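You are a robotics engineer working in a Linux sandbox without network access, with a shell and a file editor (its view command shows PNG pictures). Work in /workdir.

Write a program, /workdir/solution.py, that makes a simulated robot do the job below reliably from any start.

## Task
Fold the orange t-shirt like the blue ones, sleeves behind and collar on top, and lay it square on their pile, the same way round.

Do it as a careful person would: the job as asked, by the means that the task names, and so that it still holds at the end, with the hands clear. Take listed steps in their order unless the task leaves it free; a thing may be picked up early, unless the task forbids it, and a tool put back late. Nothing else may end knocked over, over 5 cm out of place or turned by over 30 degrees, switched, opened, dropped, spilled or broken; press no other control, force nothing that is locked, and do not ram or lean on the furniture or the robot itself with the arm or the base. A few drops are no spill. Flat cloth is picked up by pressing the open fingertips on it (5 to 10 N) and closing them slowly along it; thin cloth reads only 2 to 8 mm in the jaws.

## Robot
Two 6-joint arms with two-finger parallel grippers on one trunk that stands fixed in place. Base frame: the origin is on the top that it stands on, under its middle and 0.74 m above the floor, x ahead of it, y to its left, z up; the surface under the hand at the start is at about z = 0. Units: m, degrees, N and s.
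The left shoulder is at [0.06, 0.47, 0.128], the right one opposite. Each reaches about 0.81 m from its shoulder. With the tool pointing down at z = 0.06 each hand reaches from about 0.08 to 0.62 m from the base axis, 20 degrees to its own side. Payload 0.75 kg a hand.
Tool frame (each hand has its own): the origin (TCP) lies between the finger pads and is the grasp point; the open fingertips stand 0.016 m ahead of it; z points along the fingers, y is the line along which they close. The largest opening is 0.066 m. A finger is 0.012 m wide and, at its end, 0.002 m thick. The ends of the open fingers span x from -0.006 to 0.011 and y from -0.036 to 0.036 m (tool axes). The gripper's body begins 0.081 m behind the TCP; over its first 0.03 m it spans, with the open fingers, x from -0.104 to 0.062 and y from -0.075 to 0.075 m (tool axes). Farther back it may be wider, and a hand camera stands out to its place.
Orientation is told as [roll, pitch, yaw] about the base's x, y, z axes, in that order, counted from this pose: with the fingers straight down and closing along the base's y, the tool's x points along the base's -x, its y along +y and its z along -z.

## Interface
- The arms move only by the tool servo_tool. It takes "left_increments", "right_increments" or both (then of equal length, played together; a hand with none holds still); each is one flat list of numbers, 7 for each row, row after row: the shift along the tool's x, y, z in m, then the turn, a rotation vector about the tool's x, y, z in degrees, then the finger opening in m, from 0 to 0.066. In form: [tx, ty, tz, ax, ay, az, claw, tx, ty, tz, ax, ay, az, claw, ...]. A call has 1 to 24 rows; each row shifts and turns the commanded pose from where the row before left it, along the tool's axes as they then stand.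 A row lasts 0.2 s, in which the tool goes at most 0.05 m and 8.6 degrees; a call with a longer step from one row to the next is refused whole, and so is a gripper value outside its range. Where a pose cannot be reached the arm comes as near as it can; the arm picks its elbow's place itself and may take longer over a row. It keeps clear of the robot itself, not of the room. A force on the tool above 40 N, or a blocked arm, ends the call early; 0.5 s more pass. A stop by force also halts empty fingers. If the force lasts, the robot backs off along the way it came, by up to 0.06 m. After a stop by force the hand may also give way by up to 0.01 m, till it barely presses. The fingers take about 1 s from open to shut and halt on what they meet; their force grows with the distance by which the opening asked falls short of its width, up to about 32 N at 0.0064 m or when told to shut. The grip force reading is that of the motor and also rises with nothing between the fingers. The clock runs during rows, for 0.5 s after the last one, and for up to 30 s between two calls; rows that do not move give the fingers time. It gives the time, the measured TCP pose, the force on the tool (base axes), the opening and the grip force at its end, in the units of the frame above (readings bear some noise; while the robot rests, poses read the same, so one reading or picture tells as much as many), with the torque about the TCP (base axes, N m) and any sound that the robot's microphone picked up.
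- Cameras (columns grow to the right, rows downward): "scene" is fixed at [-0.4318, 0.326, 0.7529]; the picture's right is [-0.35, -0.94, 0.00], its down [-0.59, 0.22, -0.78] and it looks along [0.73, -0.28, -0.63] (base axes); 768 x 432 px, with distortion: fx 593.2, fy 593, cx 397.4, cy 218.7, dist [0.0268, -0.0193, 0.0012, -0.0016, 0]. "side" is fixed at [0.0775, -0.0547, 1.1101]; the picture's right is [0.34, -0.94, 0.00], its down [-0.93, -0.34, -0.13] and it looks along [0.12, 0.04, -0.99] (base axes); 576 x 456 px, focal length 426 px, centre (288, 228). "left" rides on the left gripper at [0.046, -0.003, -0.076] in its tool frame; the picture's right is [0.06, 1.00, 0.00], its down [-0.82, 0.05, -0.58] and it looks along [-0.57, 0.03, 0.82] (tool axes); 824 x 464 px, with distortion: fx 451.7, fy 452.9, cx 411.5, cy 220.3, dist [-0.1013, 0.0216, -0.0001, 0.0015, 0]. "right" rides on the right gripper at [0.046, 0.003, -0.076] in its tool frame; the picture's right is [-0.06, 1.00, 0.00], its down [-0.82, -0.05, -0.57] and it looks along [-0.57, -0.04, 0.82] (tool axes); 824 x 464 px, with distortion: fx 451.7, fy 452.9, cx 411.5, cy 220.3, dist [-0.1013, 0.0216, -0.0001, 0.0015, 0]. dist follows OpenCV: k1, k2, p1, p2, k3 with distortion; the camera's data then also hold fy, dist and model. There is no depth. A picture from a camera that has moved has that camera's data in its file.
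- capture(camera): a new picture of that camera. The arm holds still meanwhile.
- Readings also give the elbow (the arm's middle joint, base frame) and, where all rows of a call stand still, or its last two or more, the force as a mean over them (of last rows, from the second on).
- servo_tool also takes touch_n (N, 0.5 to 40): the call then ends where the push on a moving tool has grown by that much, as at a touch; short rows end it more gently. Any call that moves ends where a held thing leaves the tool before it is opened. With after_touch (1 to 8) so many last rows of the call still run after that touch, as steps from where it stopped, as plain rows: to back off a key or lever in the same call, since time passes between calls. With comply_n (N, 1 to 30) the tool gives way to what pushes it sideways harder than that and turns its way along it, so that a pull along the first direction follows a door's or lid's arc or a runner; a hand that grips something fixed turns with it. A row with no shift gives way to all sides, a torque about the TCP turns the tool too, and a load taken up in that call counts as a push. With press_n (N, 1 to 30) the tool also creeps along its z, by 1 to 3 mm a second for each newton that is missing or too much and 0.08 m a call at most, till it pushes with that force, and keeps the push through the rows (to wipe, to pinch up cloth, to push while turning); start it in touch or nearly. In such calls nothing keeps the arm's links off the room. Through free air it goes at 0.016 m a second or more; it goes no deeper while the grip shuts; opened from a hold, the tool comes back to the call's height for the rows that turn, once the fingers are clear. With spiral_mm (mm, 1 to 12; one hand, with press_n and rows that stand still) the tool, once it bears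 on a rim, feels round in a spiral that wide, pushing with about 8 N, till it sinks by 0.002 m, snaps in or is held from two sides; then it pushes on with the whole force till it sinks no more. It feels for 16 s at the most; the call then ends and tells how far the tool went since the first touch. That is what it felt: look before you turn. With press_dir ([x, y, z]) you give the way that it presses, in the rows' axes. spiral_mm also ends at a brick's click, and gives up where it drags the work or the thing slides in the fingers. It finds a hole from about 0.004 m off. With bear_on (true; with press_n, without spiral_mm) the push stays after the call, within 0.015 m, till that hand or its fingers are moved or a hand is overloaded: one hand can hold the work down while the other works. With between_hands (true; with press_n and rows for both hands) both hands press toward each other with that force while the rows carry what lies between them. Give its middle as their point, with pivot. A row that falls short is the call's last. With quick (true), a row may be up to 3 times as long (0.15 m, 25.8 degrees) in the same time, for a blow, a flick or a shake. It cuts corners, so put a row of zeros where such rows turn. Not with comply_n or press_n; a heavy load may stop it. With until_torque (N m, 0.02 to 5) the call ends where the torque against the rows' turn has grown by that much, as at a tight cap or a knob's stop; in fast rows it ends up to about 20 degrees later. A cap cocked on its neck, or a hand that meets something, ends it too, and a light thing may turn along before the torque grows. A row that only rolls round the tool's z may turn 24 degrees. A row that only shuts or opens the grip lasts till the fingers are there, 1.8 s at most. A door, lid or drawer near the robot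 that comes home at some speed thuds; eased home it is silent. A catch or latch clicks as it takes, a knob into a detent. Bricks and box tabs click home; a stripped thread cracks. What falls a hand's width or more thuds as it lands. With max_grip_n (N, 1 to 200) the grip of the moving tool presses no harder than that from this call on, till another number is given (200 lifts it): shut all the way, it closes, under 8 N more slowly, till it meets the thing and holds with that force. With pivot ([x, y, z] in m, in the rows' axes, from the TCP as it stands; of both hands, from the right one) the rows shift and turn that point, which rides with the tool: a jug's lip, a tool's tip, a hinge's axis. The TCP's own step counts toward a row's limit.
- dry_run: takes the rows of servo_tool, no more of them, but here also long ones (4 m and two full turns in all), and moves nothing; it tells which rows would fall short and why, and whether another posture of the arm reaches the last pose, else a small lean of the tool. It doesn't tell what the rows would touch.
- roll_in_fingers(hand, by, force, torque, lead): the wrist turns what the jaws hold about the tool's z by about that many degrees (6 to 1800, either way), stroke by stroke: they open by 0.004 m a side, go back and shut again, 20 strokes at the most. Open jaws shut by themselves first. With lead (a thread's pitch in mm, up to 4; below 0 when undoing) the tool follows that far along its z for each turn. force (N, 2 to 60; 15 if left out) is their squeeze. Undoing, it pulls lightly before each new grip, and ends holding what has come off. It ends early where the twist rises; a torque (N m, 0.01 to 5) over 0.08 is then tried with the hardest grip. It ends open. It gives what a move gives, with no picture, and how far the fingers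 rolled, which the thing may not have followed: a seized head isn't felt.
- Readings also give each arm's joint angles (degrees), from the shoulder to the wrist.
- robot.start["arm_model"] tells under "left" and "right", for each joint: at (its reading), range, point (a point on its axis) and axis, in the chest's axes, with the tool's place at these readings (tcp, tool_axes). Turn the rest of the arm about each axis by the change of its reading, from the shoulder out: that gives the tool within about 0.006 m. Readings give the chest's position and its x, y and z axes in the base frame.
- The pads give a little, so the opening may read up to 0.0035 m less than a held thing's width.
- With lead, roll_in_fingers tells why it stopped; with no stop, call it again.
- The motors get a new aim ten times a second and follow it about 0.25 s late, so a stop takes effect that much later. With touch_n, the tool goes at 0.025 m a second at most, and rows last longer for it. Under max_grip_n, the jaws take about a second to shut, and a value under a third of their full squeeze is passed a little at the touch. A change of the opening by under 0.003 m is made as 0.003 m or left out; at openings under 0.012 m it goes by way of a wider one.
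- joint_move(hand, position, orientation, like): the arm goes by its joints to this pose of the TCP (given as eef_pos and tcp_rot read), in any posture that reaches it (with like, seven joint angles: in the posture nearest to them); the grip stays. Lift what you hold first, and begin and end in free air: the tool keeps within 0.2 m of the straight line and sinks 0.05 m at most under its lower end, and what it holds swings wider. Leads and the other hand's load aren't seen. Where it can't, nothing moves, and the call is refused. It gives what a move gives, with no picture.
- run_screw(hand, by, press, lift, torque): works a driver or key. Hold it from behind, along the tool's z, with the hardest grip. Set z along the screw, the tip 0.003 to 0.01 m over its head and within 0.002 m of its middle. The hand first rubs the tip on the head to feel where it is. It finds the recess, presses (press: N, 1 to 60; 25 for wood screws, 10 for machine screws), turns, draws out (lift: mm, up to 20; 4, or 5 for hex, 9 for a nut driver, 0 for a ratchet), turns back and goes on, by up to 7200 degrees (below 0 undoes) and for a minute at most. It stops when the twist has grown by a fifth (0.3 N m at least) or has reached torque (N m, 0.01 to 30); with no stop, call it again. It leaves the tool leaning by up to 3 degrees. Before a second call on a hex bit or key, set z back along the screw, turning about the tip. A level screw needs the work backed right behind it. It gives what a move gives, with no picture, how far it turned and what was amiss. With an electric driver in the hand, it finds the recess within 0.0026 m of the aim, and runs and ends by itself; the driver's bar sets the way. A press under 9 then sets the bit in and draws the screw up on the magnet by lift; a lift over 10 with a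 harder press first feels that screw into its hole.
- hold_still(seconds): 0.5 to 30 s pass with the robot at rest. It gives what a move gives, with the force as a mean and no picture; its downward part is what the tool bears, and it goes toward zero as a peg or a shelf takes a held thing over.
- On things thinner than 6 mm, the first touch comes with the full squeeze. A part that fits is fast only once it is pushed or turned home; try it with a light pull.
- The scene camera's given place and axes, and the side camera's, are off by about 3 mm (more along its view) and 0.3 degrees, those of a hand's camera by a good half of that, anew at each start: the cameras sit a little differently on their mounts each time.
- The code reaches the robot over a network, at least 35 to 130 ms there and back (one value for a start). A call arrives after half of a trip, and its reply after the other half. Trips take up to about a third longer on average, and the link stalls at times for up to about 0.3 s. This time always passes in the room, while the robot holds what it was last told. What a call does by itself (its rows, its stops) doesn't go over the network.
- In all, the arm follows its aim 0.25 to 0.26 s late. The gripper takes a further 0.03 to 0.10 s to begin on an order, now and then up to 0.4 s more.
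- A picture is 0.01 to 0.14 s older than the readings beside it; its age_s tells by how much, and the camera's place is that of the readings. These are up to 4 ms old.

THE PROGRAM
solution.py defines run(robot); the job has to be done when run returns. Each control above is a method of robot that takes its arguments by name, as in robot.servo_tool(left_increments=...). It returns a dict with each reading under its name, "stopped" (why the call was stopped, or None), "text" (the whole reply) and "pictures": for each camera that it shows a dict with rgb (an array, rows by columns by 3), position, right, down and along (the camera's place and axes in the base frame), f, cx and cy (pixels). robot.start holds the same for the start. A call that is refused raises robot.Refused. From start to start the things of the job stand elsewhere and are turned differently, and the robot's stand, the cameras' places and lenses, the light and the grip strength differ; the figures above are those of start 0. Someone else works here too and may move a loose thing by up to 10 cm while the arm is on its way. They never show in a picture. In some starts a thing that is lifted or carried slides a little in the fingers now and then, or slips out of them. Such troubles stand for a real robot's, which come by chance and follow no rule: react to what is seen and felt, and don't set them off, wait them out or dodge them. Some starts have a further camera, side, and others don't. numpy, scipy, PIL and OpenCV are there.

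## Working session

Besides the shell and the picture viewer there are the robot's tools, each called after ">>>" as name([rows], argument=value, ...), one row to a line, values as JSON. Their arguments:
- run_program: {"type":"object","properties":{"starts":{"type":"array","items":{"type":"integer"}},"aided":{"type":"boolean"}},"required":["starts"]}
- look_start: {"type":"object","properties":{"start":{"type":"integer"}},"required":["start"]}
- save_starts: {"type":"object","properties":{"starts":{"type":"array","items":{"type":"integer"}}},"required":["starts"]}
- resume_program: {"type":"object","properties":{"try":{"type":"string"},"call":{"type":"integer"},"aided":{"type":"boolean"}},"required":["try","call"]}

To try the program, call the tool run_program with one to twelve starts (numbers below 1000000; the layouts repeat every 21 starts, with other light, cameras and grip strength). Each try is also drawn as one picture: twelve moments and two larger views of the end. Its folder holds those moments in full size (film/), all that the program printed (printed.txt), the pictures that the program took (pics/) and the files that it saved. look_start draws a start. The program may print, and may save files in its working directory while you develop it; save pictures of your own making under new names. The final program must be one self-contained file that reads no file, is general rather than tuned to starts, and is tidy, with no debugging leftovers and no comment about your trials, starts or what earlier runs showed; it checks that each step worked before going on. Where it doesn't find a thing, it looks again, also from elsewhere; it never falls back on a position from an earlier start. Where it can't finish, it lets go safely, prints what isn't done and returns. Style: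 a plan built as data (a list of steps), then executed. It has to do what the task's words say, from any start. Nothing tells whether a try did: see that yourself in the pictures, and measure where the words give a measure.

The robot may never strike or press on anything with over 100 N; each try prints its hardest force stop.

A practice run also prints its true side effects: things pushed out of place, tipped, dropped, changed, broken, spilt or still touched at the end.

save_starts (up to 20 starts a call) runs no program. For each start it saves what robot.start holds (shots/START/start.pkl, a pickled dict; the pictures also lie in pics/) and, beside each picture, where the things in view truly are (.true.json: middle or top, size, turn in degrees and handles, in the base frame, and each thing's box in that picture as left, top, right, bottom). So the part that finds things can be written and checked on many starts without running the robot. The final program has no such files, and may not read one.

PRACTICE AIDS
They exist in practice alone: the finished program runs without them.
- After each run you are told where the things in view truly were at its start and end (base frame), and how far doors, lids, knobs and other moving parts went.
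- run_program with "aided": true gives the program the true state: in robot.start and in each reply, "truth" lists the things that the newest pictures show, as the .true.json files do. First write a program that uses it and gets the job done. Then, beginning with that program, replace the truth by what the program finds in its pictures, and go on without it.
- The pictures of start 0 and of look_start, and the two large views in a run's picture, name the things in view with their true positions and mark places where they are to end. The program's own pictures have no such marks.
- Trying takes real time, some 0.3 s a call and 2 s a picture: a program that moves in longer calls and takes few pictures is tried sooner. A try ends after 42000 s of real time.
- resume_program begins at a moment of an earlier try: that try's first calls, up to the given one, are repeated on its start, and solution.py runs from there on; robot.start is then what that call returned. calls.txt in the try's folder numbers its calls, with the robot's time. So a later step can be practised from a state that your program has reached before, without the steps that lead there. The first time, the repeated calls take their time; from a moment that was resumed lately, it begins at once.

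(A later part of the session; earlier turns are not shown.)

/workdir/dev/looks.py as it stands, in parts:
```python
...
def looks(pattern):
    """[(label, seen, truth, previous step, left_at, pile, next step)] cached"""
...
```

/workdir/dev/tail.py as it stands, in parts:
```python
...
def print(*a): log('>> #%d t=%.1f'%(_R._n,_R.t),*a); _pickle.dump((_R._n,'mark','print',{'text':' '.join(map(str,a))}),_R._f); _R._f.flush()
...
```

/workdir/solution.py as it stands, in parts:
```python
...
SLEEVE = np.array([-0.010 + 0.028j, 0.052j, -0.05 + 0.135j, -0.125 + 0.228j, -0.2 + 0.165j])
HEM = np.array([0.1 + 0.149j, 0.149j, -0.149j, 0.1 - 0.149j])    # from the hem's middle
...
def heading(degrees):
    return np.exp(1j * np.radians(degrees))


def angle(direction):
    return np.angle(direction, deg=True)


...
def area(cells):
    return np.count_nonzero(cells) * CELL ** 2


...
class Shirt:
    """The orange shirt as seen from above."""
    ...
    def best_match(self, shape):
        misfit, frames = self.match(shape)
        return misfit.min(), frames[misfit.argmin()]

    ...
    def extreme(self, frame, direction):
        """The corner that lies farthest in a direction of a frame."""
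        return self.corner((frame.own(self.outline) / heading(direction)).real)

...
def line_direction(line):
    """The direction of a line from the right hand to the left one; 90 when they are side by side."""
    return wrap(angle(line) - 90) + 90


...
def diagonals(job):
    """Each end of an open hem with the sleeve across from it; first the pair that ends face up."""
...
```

View /workdir/view/a.png

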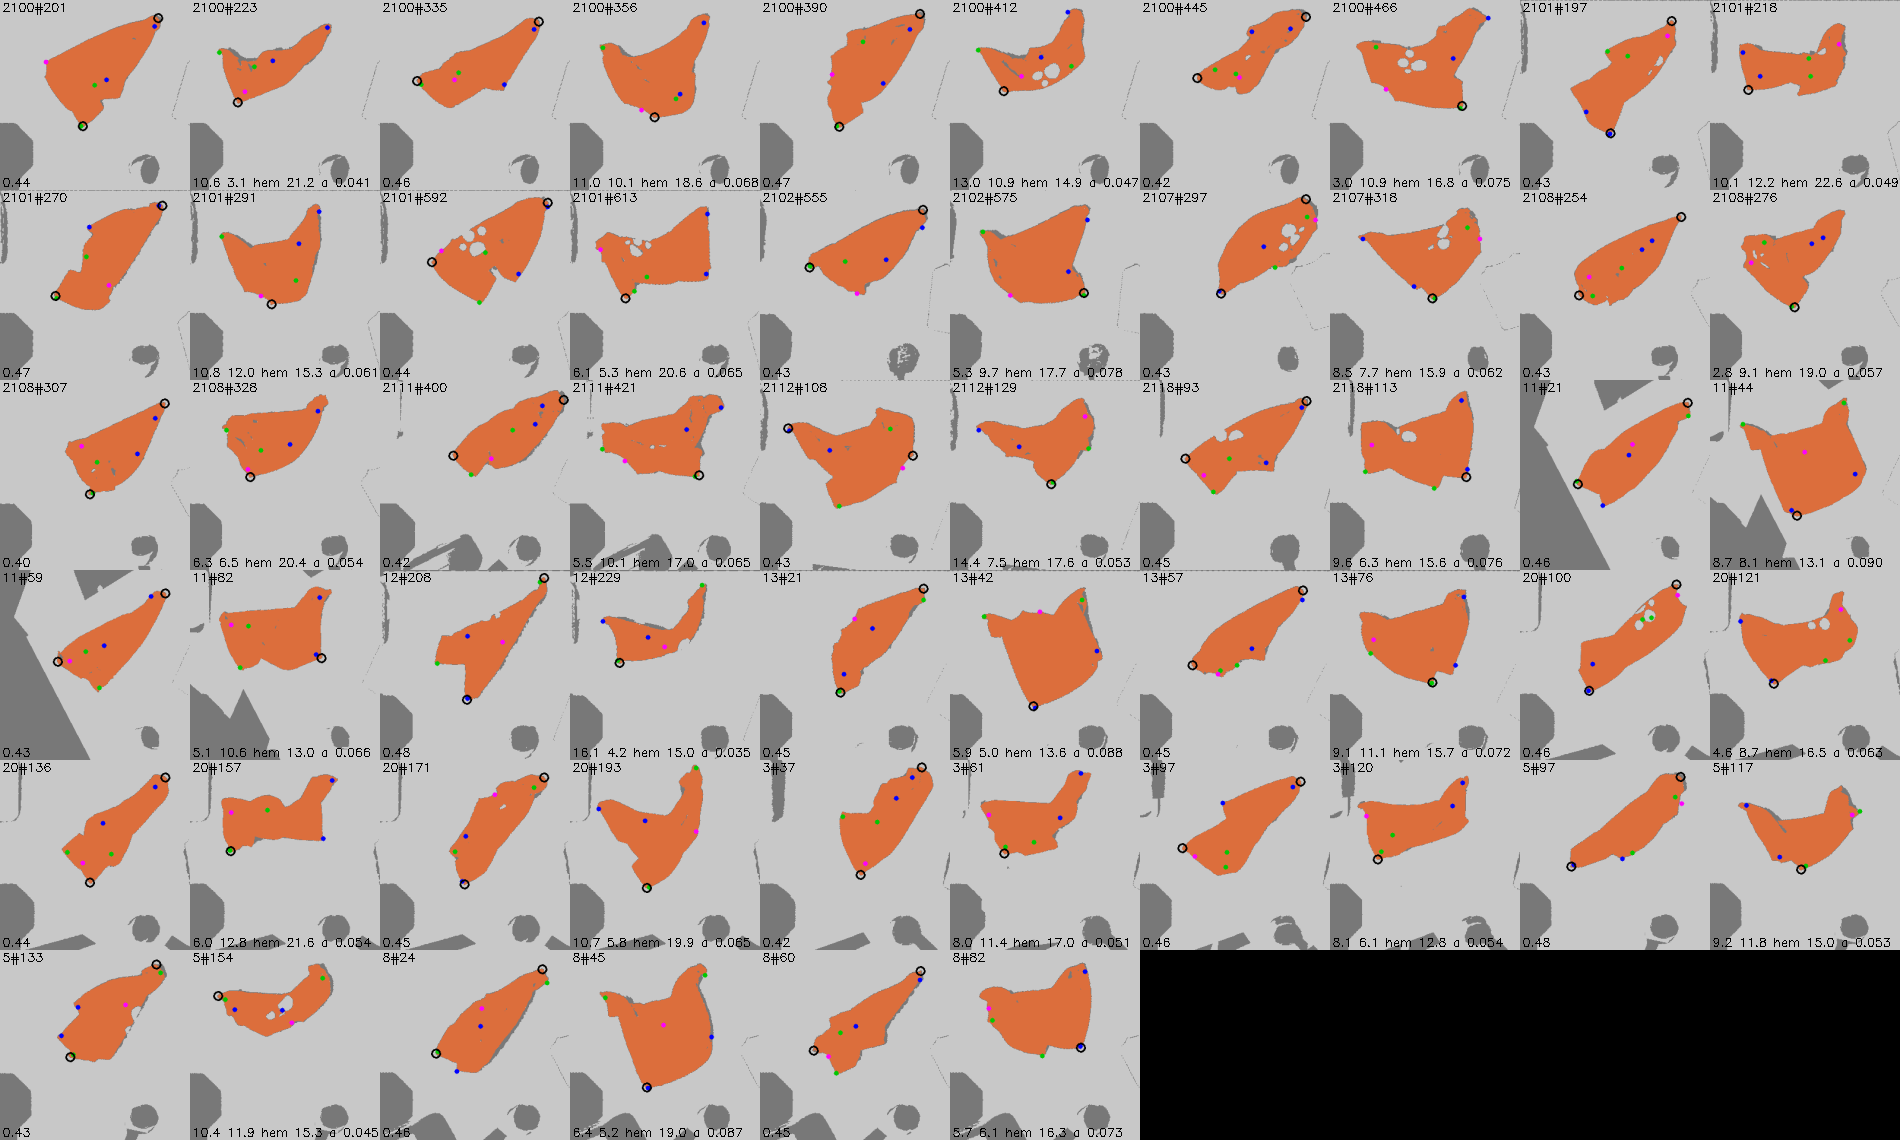

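```bash
cd /workdir/dev; cat > t41.py <<'E'
from looks import *
import solution as S, types
for pat in sys.argv[1:]:
  for l in looks(pat):
    if not l['prev'].startswith(('open','lay it ac','turn')): continue
    sh=S.Shirt(l['seen']/100.); t=l['truth']; C=np.array([c[0]+1j*c[1] for c in t['own_corners']])
    job=types.SimpleNamespace(shirt=sh,left_at=l['left_at'],draws=0,missed=[])
    hm,hem=sh.best_match(S.HEM)
    for mirror,order in((np.asarray,1),(np.conj,-1)):
        m,fr=sh.best_match(mirror(S.SLEEVE)[::order])
        if m>.0075 or l['next'].startswith(('lay it ac','turn','spread')): continue
        corner,shoulder=sh.extreme(fr,S.angle(mirror(S.heading(150)))),fr(mirror(S.SHOULDER_PINCH))
        tip=fr(mirror(S.SLEEVE[3]))
        print('%-10s %-14s -> %-14s m %.1f ord %2d hem %.1f d %.2f len %.2f dir %4.0f | tip-sleeve %.3f corner-hem %.3f diag %d'%(l['label'],l['prev'][:14],l['next'][:14],m*1e3,order,hm*1e3,abs(hem(S.HEM[1:3])-tip).min(),abs(corner-shoulder),S.line_direction(corner-shoulder),abs(C[2:]-tip).min(),abs(C[:2]-corner).min(),bool(S.diagonals(job))))
E
python3 t41.py '072*' '070*'
```

```text
2100#43    open it by its -> open it by hem m 6.2 ord  1 hem 6.7 d 0.02 len 0.32 dir   -2 | tip-sleeve 0.276 corner-hem 0.319 diag 1
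2100#43    open it by its -> open it by hem m 5.8 ord -1 hem 6.7 d 0.02 len 0.36 dir   35 | tip-sleeve 0.338 corner-hem 0.347 diag 1
2100#146   lay it across  -> open it by hem m 6.8 ord  1 hem 15.0 d 0.01 len 0.21 dir  -41 | tip-sleeve 0.096 corner-hem 0.280 diag 1
2100#167   open it by hem -> draw the shirt m 6.2 ord -1 hem 14.9 d 0.01 len 0.30 dir   95 | tip-sleeve 0.092 corner-hem 0.123 diag 0
2100#223   open it by its -> draw the shirt m 3.1 ord -1 hem 21.2 d 0.01 len 0.19 dir   48 | tip-sleeve 0.137 corner-hem 0.184 diag 0
2100#277   open it by its -> open it by hem m 5.8 ord  1 hem 11.7 d 0.00 len 0.31 dir  -77 | tip-sleeve 0.025 corner-hem 0.045 diag 1
2100#277   open it by its -> open it by hem m 6.9 ord -1 hem 11.7 d 0.01 len 0.20 dir   46 | tip-sleeve 0.024 corner-hem 0.324 diag 1
2100#466   open it by its -> draw the shirt m 3.0 ord  1 hem 16.8 d 0.02 len 0.33 dir  -32 | tip-sleeve 0.003 corner-hem 0.006 diag 0
2101#613   open it by its -> draw the shirt m 6.1 ord  1 hem 20.6 d 0.01 len 0.25 dir  -19 | tip-sleeve 0.214 corner-hem 0.021 diag 0
2101#613   open it by its -> draw the shirt m 5.3 ord -1 hem 20.6 d 0.01 len 0.30 dir  120 | tip-sleeve 0.200 corner-hem 0.285 diag 0
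2102#352   open it by hem -> draw the shirt m 3.6 ord  1 hem 10.3 d 0.02 len 0.31 dir  -14 | tip-sleeve 0.025 corner-hem 0.057 diag 1
2102#575   open it by its -> draw the shirt m 5.3 ord  1 hem 17.7 d 0.03 len 0.32 dir  -20 | tip-sleeve 0.003 corner-hem 0.044 diag 0
2104#42    open it by its -> open it by hem m 6.4 ord  1 hem 6.4 d 0.00 len 0.29 dir  -89 | tip-sleeve 0.368 corner-hem 0.007 diag 1
2104#42    open it by its -> open it by hem m 6.0 ord -1 hem 6.4 d 0.00 len 0.30 dir  125 | tip-sleeve 0.265 corner-hem 0.005 diag 1
2105#41    open it by its -> open it by hem m 6.4 ord  1 hem 8.3 d 0.00 len 0.28 dir  -82 | tip-sleeve 0.346 corner-hem 0.015 diag 1
2105#41    open it by its -> open it by hem m 5.6 ord -1 hem 8.3 d 0.02 len 0.35 dir   41 | tip-sleeve 0.332 corner-hem 0.356 diag 1
2105#377   open it by hem -> draw the shirt m 4.5 ord  1 hem 15.0 d 0.25 len 0.11 dir    4 | tip-sleeve 0.183 corner-hem 0.063 diag 0
2105#602   lay it across  -> open it by hem m 5.1 ord  1 hem 6.4 d 0.02 len 0.28 dir  -20 | tip-sleeve 0.283 corner-hem 0.273 diag 1
2105#602   lay it across  -> open it by hem m 4.6 ord -1 hem 6.4 d 0.02 len 0.33 dir   19 | tip-sleeve 0.319 corner-hem 0.303 diag 1
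2107#44    open it by its -> open it by hem m 6.2 ord  1 hem 8.0 d 0.01 len 0.28 dir  -86 | tip-sleeve 0.354 corner-hem 0.006 diag 1
2107#44    open it by its -> open it by hem m 5.6 ord -1 hem 8.0 d 0.01 len 0.36 dir   40 | tip-sleeve 0.338 corner-hem 0.351 diag 1
2107#64    open it by hem -> open it by hem m 6.5 ord -1 hem 17.6 d 0.03 len 0.34 dir   45 | tip-sleeve 0.036 corner-hem 0.010 diag 1
2107#263   open it by hem -> open it by hem m 6.0 ord  1 hem 8.4 d 0.01 len 0.29 dir  -31 | tip-sleeve 0.110 corner-hem 0.041 diag 1
2107#263   open it by hem -> open it by hem m 4.2 ord -1 hem 8.4 d 0.01 len 0.27 dir   92 | tip-sleeve 0.102 corner-hem 0.266 diag 1
2108#276   open it by its -> draw the shirt m 2.8 ord  1 hem 19.0 d 0.01 len 0.35 dir  -43 | tip-sleeve 0.010 corner-hem 0.113 diag 0
2108#328   open it by its -> draw the shirt m 6.3 ord  1 hem 20.4 d 0.27 len 0.12 dir  138 | tip-sleeve 0.038 corner-hem 0.211 diag 0
2108#328   open it by its -> draw the shirt m 6.5 ord -1 hem 20.4 d 0.09 len 0.21 dir   54 | tip-sleeve 0.106 corner-hem 0.234 diag 0
2108#391   open it by its -> open it by hem m 4.8 ord  1 hem 6.5 d 0.02 len 0.32 dir   -8 | tip-sleeve 0.283 corner-hem 0.295 diag 1
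2108#391   open it by its -> open it by hem m 5.5 ord -1 hem 6.5 d 0.00 len 0.29 dir  126 | tip-sleeve 0.295 corner-hem 0.003 diag 1
2111#60    lay it across  -> open it by hem m 3.6 ord  1 hem 17.0 d 0.03 len 0.37 dir  253 | tip-sleeve 0.002 corner-hem 0.082 diag 1
2111#79    open it by hem -> draw the shirt m 3.9 ord  1 hem 33.2 d 0.03 len 0.31 dir  -77 | tip-sleeve 0.009 corner-hem 0.003 diag 0
2111#79    open it by hem -> draw the shirt m 4.8 ord -1 hem 33.2 d 0.39 len 0.17 dir  225 | tip-sleeve 0.322 corner-hem 0.003 diag 0
2111#259   open it by its -> open it by hem m 6.8 ord -1 hem 11.7 d 0.01 len 0.18 dir   41 | tip-sleeve 0.016 corner-hem 0.303 diag 1
2111#421   open it by its -> draw the shirt m 5.5 ord  1 hem 17.0 d 0.03 len 0.27 dir  -39 | tip-sleeve 0.018 corner-hem 0.010 diag 0
2111#457   open it by its -> open it by hem m 4.8 ord  1 hem 5.7 d 0.00 len 0.31 dir  269 | tip-sleeve 0.352 corner-hem 0.003 diag 1
2111#457   open it by its -> open it by hem m 4.4 ord -1 hem 5.7 d 0.00 len 0.30 dir  123 | tip-sleeve 0.323 corner-hem 0.006 diag 1
2112#46    open it by its -> open it by hem m 6.0 ord  1 hem 7.2 d 0.02 len 0.32 dir   -0 | tip-sleeve 0.287 corner-hem 0.315 diag 1
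2112#46    open it by its -> open it by hem m 6.2 ord -1 hem 7.2 d 0.00 len 0.30 dir  129 | tip-sleeve 0.302 corner-hem 0.009 diag 1
2112#66    open it by hem -> draw the shirt m 5.1 ord -1 hem 16.6 d 0.02 len 0.32 dir   41 | tip-sleeve 0.026 corner-hem 0.050 diag 0
2112#129   open it by its -> draw the shirt m 7.5 ord -1 hem 17.6 d 0.02 len 0.32 dir   68 | tip-sleeve 0.017 corner-hem 0.013 diag 0
2112#345   open it by hem -> draw the shirt m 5.1 ord  1 hem 16.8 d 0.02 len 0.30 dir  -17 | tip-sleeve 0.013 corner-hem 0.026 diag 0
2112#384   open it by its -> open it by hem m 4.1 ord  1 hem 8.6 d 0.00 len 0.28 dir  -86 | tip-sleeve 0.312 corner-hem 0.031 diag 1
2112#384   open it by its -> open it by hem m 3.9 ord -1 hem 8.6 d 0.01 len 0.33 dir   36 | tip-sleeve 0.306 corner-hem 0.330 diag 1
2118#42    open it by its -> open it by hem m 5.5 ord  1 hem 11.8 d 0.00 len 0.26 dir  -82 | tip-sleeve 0.365 corner-hem 0.041 diag 1
2118#42    open it by its -> open it by hem m 5.1 ord -1 hem 11.8 d 0.01 len 0.36 dir   42 | tip-sleeve 0.354 corner-hem 0.359 diag 1
2118#63    open it by hem -> draw the shirt m 6.6 ord -1 hem 17.0 d 0.19 len 0.32 dir   44 | tip-sleeve 0.036 corner-hem 0.053 diag 0
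2118#113   open it by its -> draw the shirt m 6.3 ord -1 hem 15.6 d 0.02 len 0.34 dir  103 | tip-sleeve 0.117 corner-hem 0.335 diag 0
2119#42    open it by its -> open it by hem m 4.9 ord  1 hem 5.5 d 0.02 len 0.31 dir  -10 | tip-sleeve 0.272 corner-hem 0.298 diag 1
2119#42    open it by its -> open it by hem m 4.3 ord -1 hem 5.5 d 0.02 len 0.30 dir   38 | tip-sleeve 0.265 corner-hem 0.291 diag 1
2120#41    open it by its -> open it by hem m 4.6 ord  1 hem 7.3 d 0.00 len 0.29 dir  -84 | tip-sleeve 0.341 corner-hem 0.015 diag 1
2120#41    open it by its -> open it by hem m 4.9 ord -1 hem 7.3 d 0.01 len 0.35 dir   38 | tip-sleeve 0.331 corner-hem 0.349 diag 1
0#43       open it by its -> open it by hem m 4.7 ord  1 hem 5.7 d 0.01 len 0.31 dir  -82 | tip-sleeve 0.357 corner-hem 0.010 diag 1
0#43       open it by its -> open it by hem m 5.1 ord -1 hem 5.7 d 0.02 len 0.36 dir   42 | tip-sleeve 0.346 corner-hem 0.359 diag 1
0#255      open it by hem ->                m 5.6 ord  1 hem 8.6 d 0.00 len 0.26 dir  262 | tip-sleeve 0.331 corner-hem 0.029 diag 1
0#255      open it by hem ->                m 3.7 ord -1 hem 8.6 d 0.02 len 0.34 dir   36 | tip-sleeve 0.318 corner-hem 0.323 diag 1
10#42      open it by its -> open it by hem m 6.5 ord  1 hem 7.2 d 0.02 len 0.29 dir   -0 | tip-sleeve 0.254 corner-hem 0.288 diag 1
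10#42      open it by its -> open it by hem m 6.7 ord -1 hem 7.2 d 0.01 len 0.29 dir  132 | tip-sleeve 0.272 corner-hem 0.003 diag 1
11#82      open it by its -> draw the shirt m 5.1 ord  1 hem 13.0 d 0.18 len 0.18 dir  173 | tip-sleeve 0.103 corner-hem 0.257 diag 0
12#44      open it by its -> open it by hem m 5.2 ord  1 hem 6.4 d 0.02 len 0.30 dir    3 | tip-sleeve 0.281 corner-hem 0.295 diag 1
12#44      open it by its -> open it by hem m 5.6 ord -1 hem 6.4 d 0.00 len 0.29 dir  132 | tip-sleeve 0.295 corner-hem 0.004 diag 1
12#229     open it by its -> draw the shirt m 4.2 ord -1 hem 15.0 d 0.02 len 0.18 dir   50 | tip-sleeve 0.010 corner-hem 0.006 diag 0
123456#41  open it by its -> open it by hem m 6.0 ord  1 hem 9.0 d 0.02 len 0.30 dir   -1 | tip-sleeve 0.262 corner-hem 0.295 diag 1
123456#41  open it by its -> open it by hem m 6.6 ord -1 hem 9.0 d 0.00 len 0.30 dir  123 | tip-sleeve 0.275 corner-hem 0.026 diag 1
13#42      open it by its -> draw the shirt m 5.9 ord  1 hem 13.6 d 0.01 len 0.27 dir  -72 | tip-sleeve 0.354 corner-hem 0.027 diag 1
13#42      open it by its -> draw the shirt m 5.0 ord -1 hem 13.6 d 0.01 len 0.35 dir   44 | tip-sleeve 0.348 corner-hem 0.354 diag 1
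13#109     open it by its -> open it by hem m 3.9 ord  1 hem 6.0 d 0.01 len 0.28 dir  -86 | tip-sleeve 0.320 corner-hem 0.007 diag 1
13#109     open it by its -> open it by hem m 4.0 ord -1 hem 6.0 d 0.01 len 0.33 dir   34 | tip-sleeve 0.316 corner-hem 0.334 diag 1
13#166     open it by its -> open it by hem m 5.4 ord  1 hem 5.5 d 0.02 len 0.34 dir   -9 | tip-sleeve 0.317 corner-hem 0.324 diag 1
13#166     open it by its -> open it by hem m 5.0 ord -1 hem 5.5 d 0.02 len 0.32 dir   35 | tip-sleeve 0.284 corner-hem 0.297 diag 1
20#121     open it by its -> draw the shirt m 4.6 ord  1 hem 16.5 d 0.01 len 0.31 dir  -82 | tip-sleeve 0.192 corner-hem 0.295 diag 0
20#157     open it by its -> draw the shirt m 6.0 ord  1 hem 21.6 d 0.02 len 0.23 dir  -37 | tip-sleeve 0.213 corner-hem 0.016 diag 0
20#193     open it by its -> draw the shirt m 5.8 ord -1 hem 19.9 d 0.01 len 0.31 dir   48 | tip-sleeve 0.010 corner-hem 0.013 diag 0
3#120      open it by its -> draw the shirt m 6.1 ord -1 hem 12.8 d 0.03 len 0.20 dir   45 | tip-sleeve 0.034 corner-hem 0.316 diag 0
5#41       open it by its -> open it by hem m 5.1 ord  1 hem 5.9 d 0.00 len 0.29 dir  -82 | tip-sleeve 0.359 corner-hem 0.004 diag 1
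5#41       open it by its -> open it by hem m 5.2 ord -1 hem 5.9 d 0.01 len 0.36 dir   40 | tip-sleeve 0.349 corner-hem 0.364 diag 1
8#45       open it by its -> draw the shirt m 6.4 ord  1 hem 19.0 d 0.01 len 0.22 dir  -87 | tip-sleeve 0.346 corner-hem 0.080 diag 1
8#45       open it by its -> draw the shirt m 5.2 ord -1 hem 19.0 d 0.01 len 0.36 dir   40 | tip-sleeve 0.336 corner-hem 0.358 diag 1
8#82       open it by its -> draw the shirt m 5.7 ord  1 hem 16.3 d 0.01 len 0.35 dir   90 | tip-sleeve 0.339 corner-hem 0.362 diag 0
8#82       open it by its -> draw the shirt m 6.1 ord -1 hem 16.3 d 0.01 len 0.25 dir  109 | tip-sleeve 0.132 corner-hem 0.236 diag 0
8#257      open it by hem ->                m 4.4 ord  1 hem 10.1 d 0.00 len 0.28 dir  -60 | tip-sleeve 0.107 corner-hem 0.293 diag 1
8#257      open it by hem ->                m 4.3 ord -1 hem 10.1 d 0.00 len 0.29 dir   53 | tip-sleeve 0.107 corner-hem 0.044 diag 1
9#42       open it by its -> open it by hem m 6.6 ord  1 hem 6.9 d 0.00 len 0.29 dir  -83 | tip-sleeve 0.357 corner-hem 0.004 diag 1
9#42       open it by its -> open it by hem m 6.0 ord -1 hem 6.9 d 0.01 len 0.36 dir   43 | tip-sleeve 0.345 corner-hem 0.346 diag 1
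900001#44  open it by its -> open it by hem m 5.1 ord  1 hem 6.6 d 0.02 len 0.32 dir   -1 | tip-sleeve 0.281 corner-hem 0.325 diag 1
900001#44  open it by its -> open it by hem m 5.3 ord -1 hem 6.6 d 0.00 len 0.29 dir  122 | tip-sleeve 0.291 corner-hem 0.008 diag 1
```

```bash
cd /workdir/dev; cat > t42.py <<'E'
from looks import *
import solution as S, types
rows=[]
for pat in sys.argv[1:]:
  for l in looks(pat):
    if not l['prev'].startswith(('open',)) or l['seen'].shape!=S.CELLS or not l['truth']: continue
    sh=S.Shirt(l['seen']/100.); t=l['truth']; C=np.array([c[0]+1j*c[1] for c in t['own_corners']])
    hm,hem=sh.best_match(S.HEM)
    cs=[sh.extreme(hem,135*s) for s in(1,-1)]
    true_hem=max(abs(C[:2]-c).min() for c in cs)<.07
    best=(9,False,0)
    for mirror,order in((np.asarray,1),(np.conj,-1)):
        m,fr=sh.best_match(mirror(S.SLEEVE)[::order])
        corner,shoulder=sh.extreme(fr,S.angle(mirror(S.heading(150)))),fr(mirror(S.SHOULDER_PINCH))
        if .24<abs(corner-shoulder)<.42 and abs(S.line_direction(corner-shoulder)-90)<124 and m<best[0]:
            best=(m,abs(C[2:]-fr(mirror(S.SLEEVE[3]))).min()<.05 and abs(C[:2]-corner).min()<.07,abs(hem(S.HEM[1:3])-fr(mirror(S.SLEEVE[3]))).min())
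    rows.append((hm*1e3,S.area(sh.mask),best[0]*1e3,true_hem,best[1],l['label'],l['prev'][8:14]))
import matplotlib
E
sed -i '$d' t42.py; cat >> t42.py <<'E'
im=np.full((600,1400,3),255,np.uint8)
for hm,a,m,th,ts,lab,pv in rows:
    c=(255,0,0) if th else (0,160,0) if ts else (0,0,255)
    cv2.circle(im,(int(hm*25),int(600-(a-.03)*7000)),4,c,-1 if 'hem' not in pv else 1)
    if m<12: cv2.circle(im,(700+int(m*55),int(600-(a-.03)*7000)),4,c,-1 if 'hem' not in pv else 1)
for v in range(0,28,5): cv2.putText(im,str(v),(v*25,595),0,.4,(0,0,0)); cv2.line(im,(v*25,0),(v*25,580),(200,200,200))
for v in range(0,12): cv2.putText(im,str(v),(700+v*55,595),0,.4,(0,0,0)); cv2.line(im,(700+v*55,0),(700+v*55,580),(200,200,200))
for a in np.arange(.04,.115,.01): y=int(600-(a-.03)*7000); cv2.putText(im,'%.2f'%a,(0,y),0,.4,(0,0,0)); cv2.line(im,(0,y),(1400,y),(220,220,220))
cv2.imwrite('../view/a.png',im); print(len(rows))
E
python3 t42.py '072*' '070*' '069*' '061*'
```

```text
151
```

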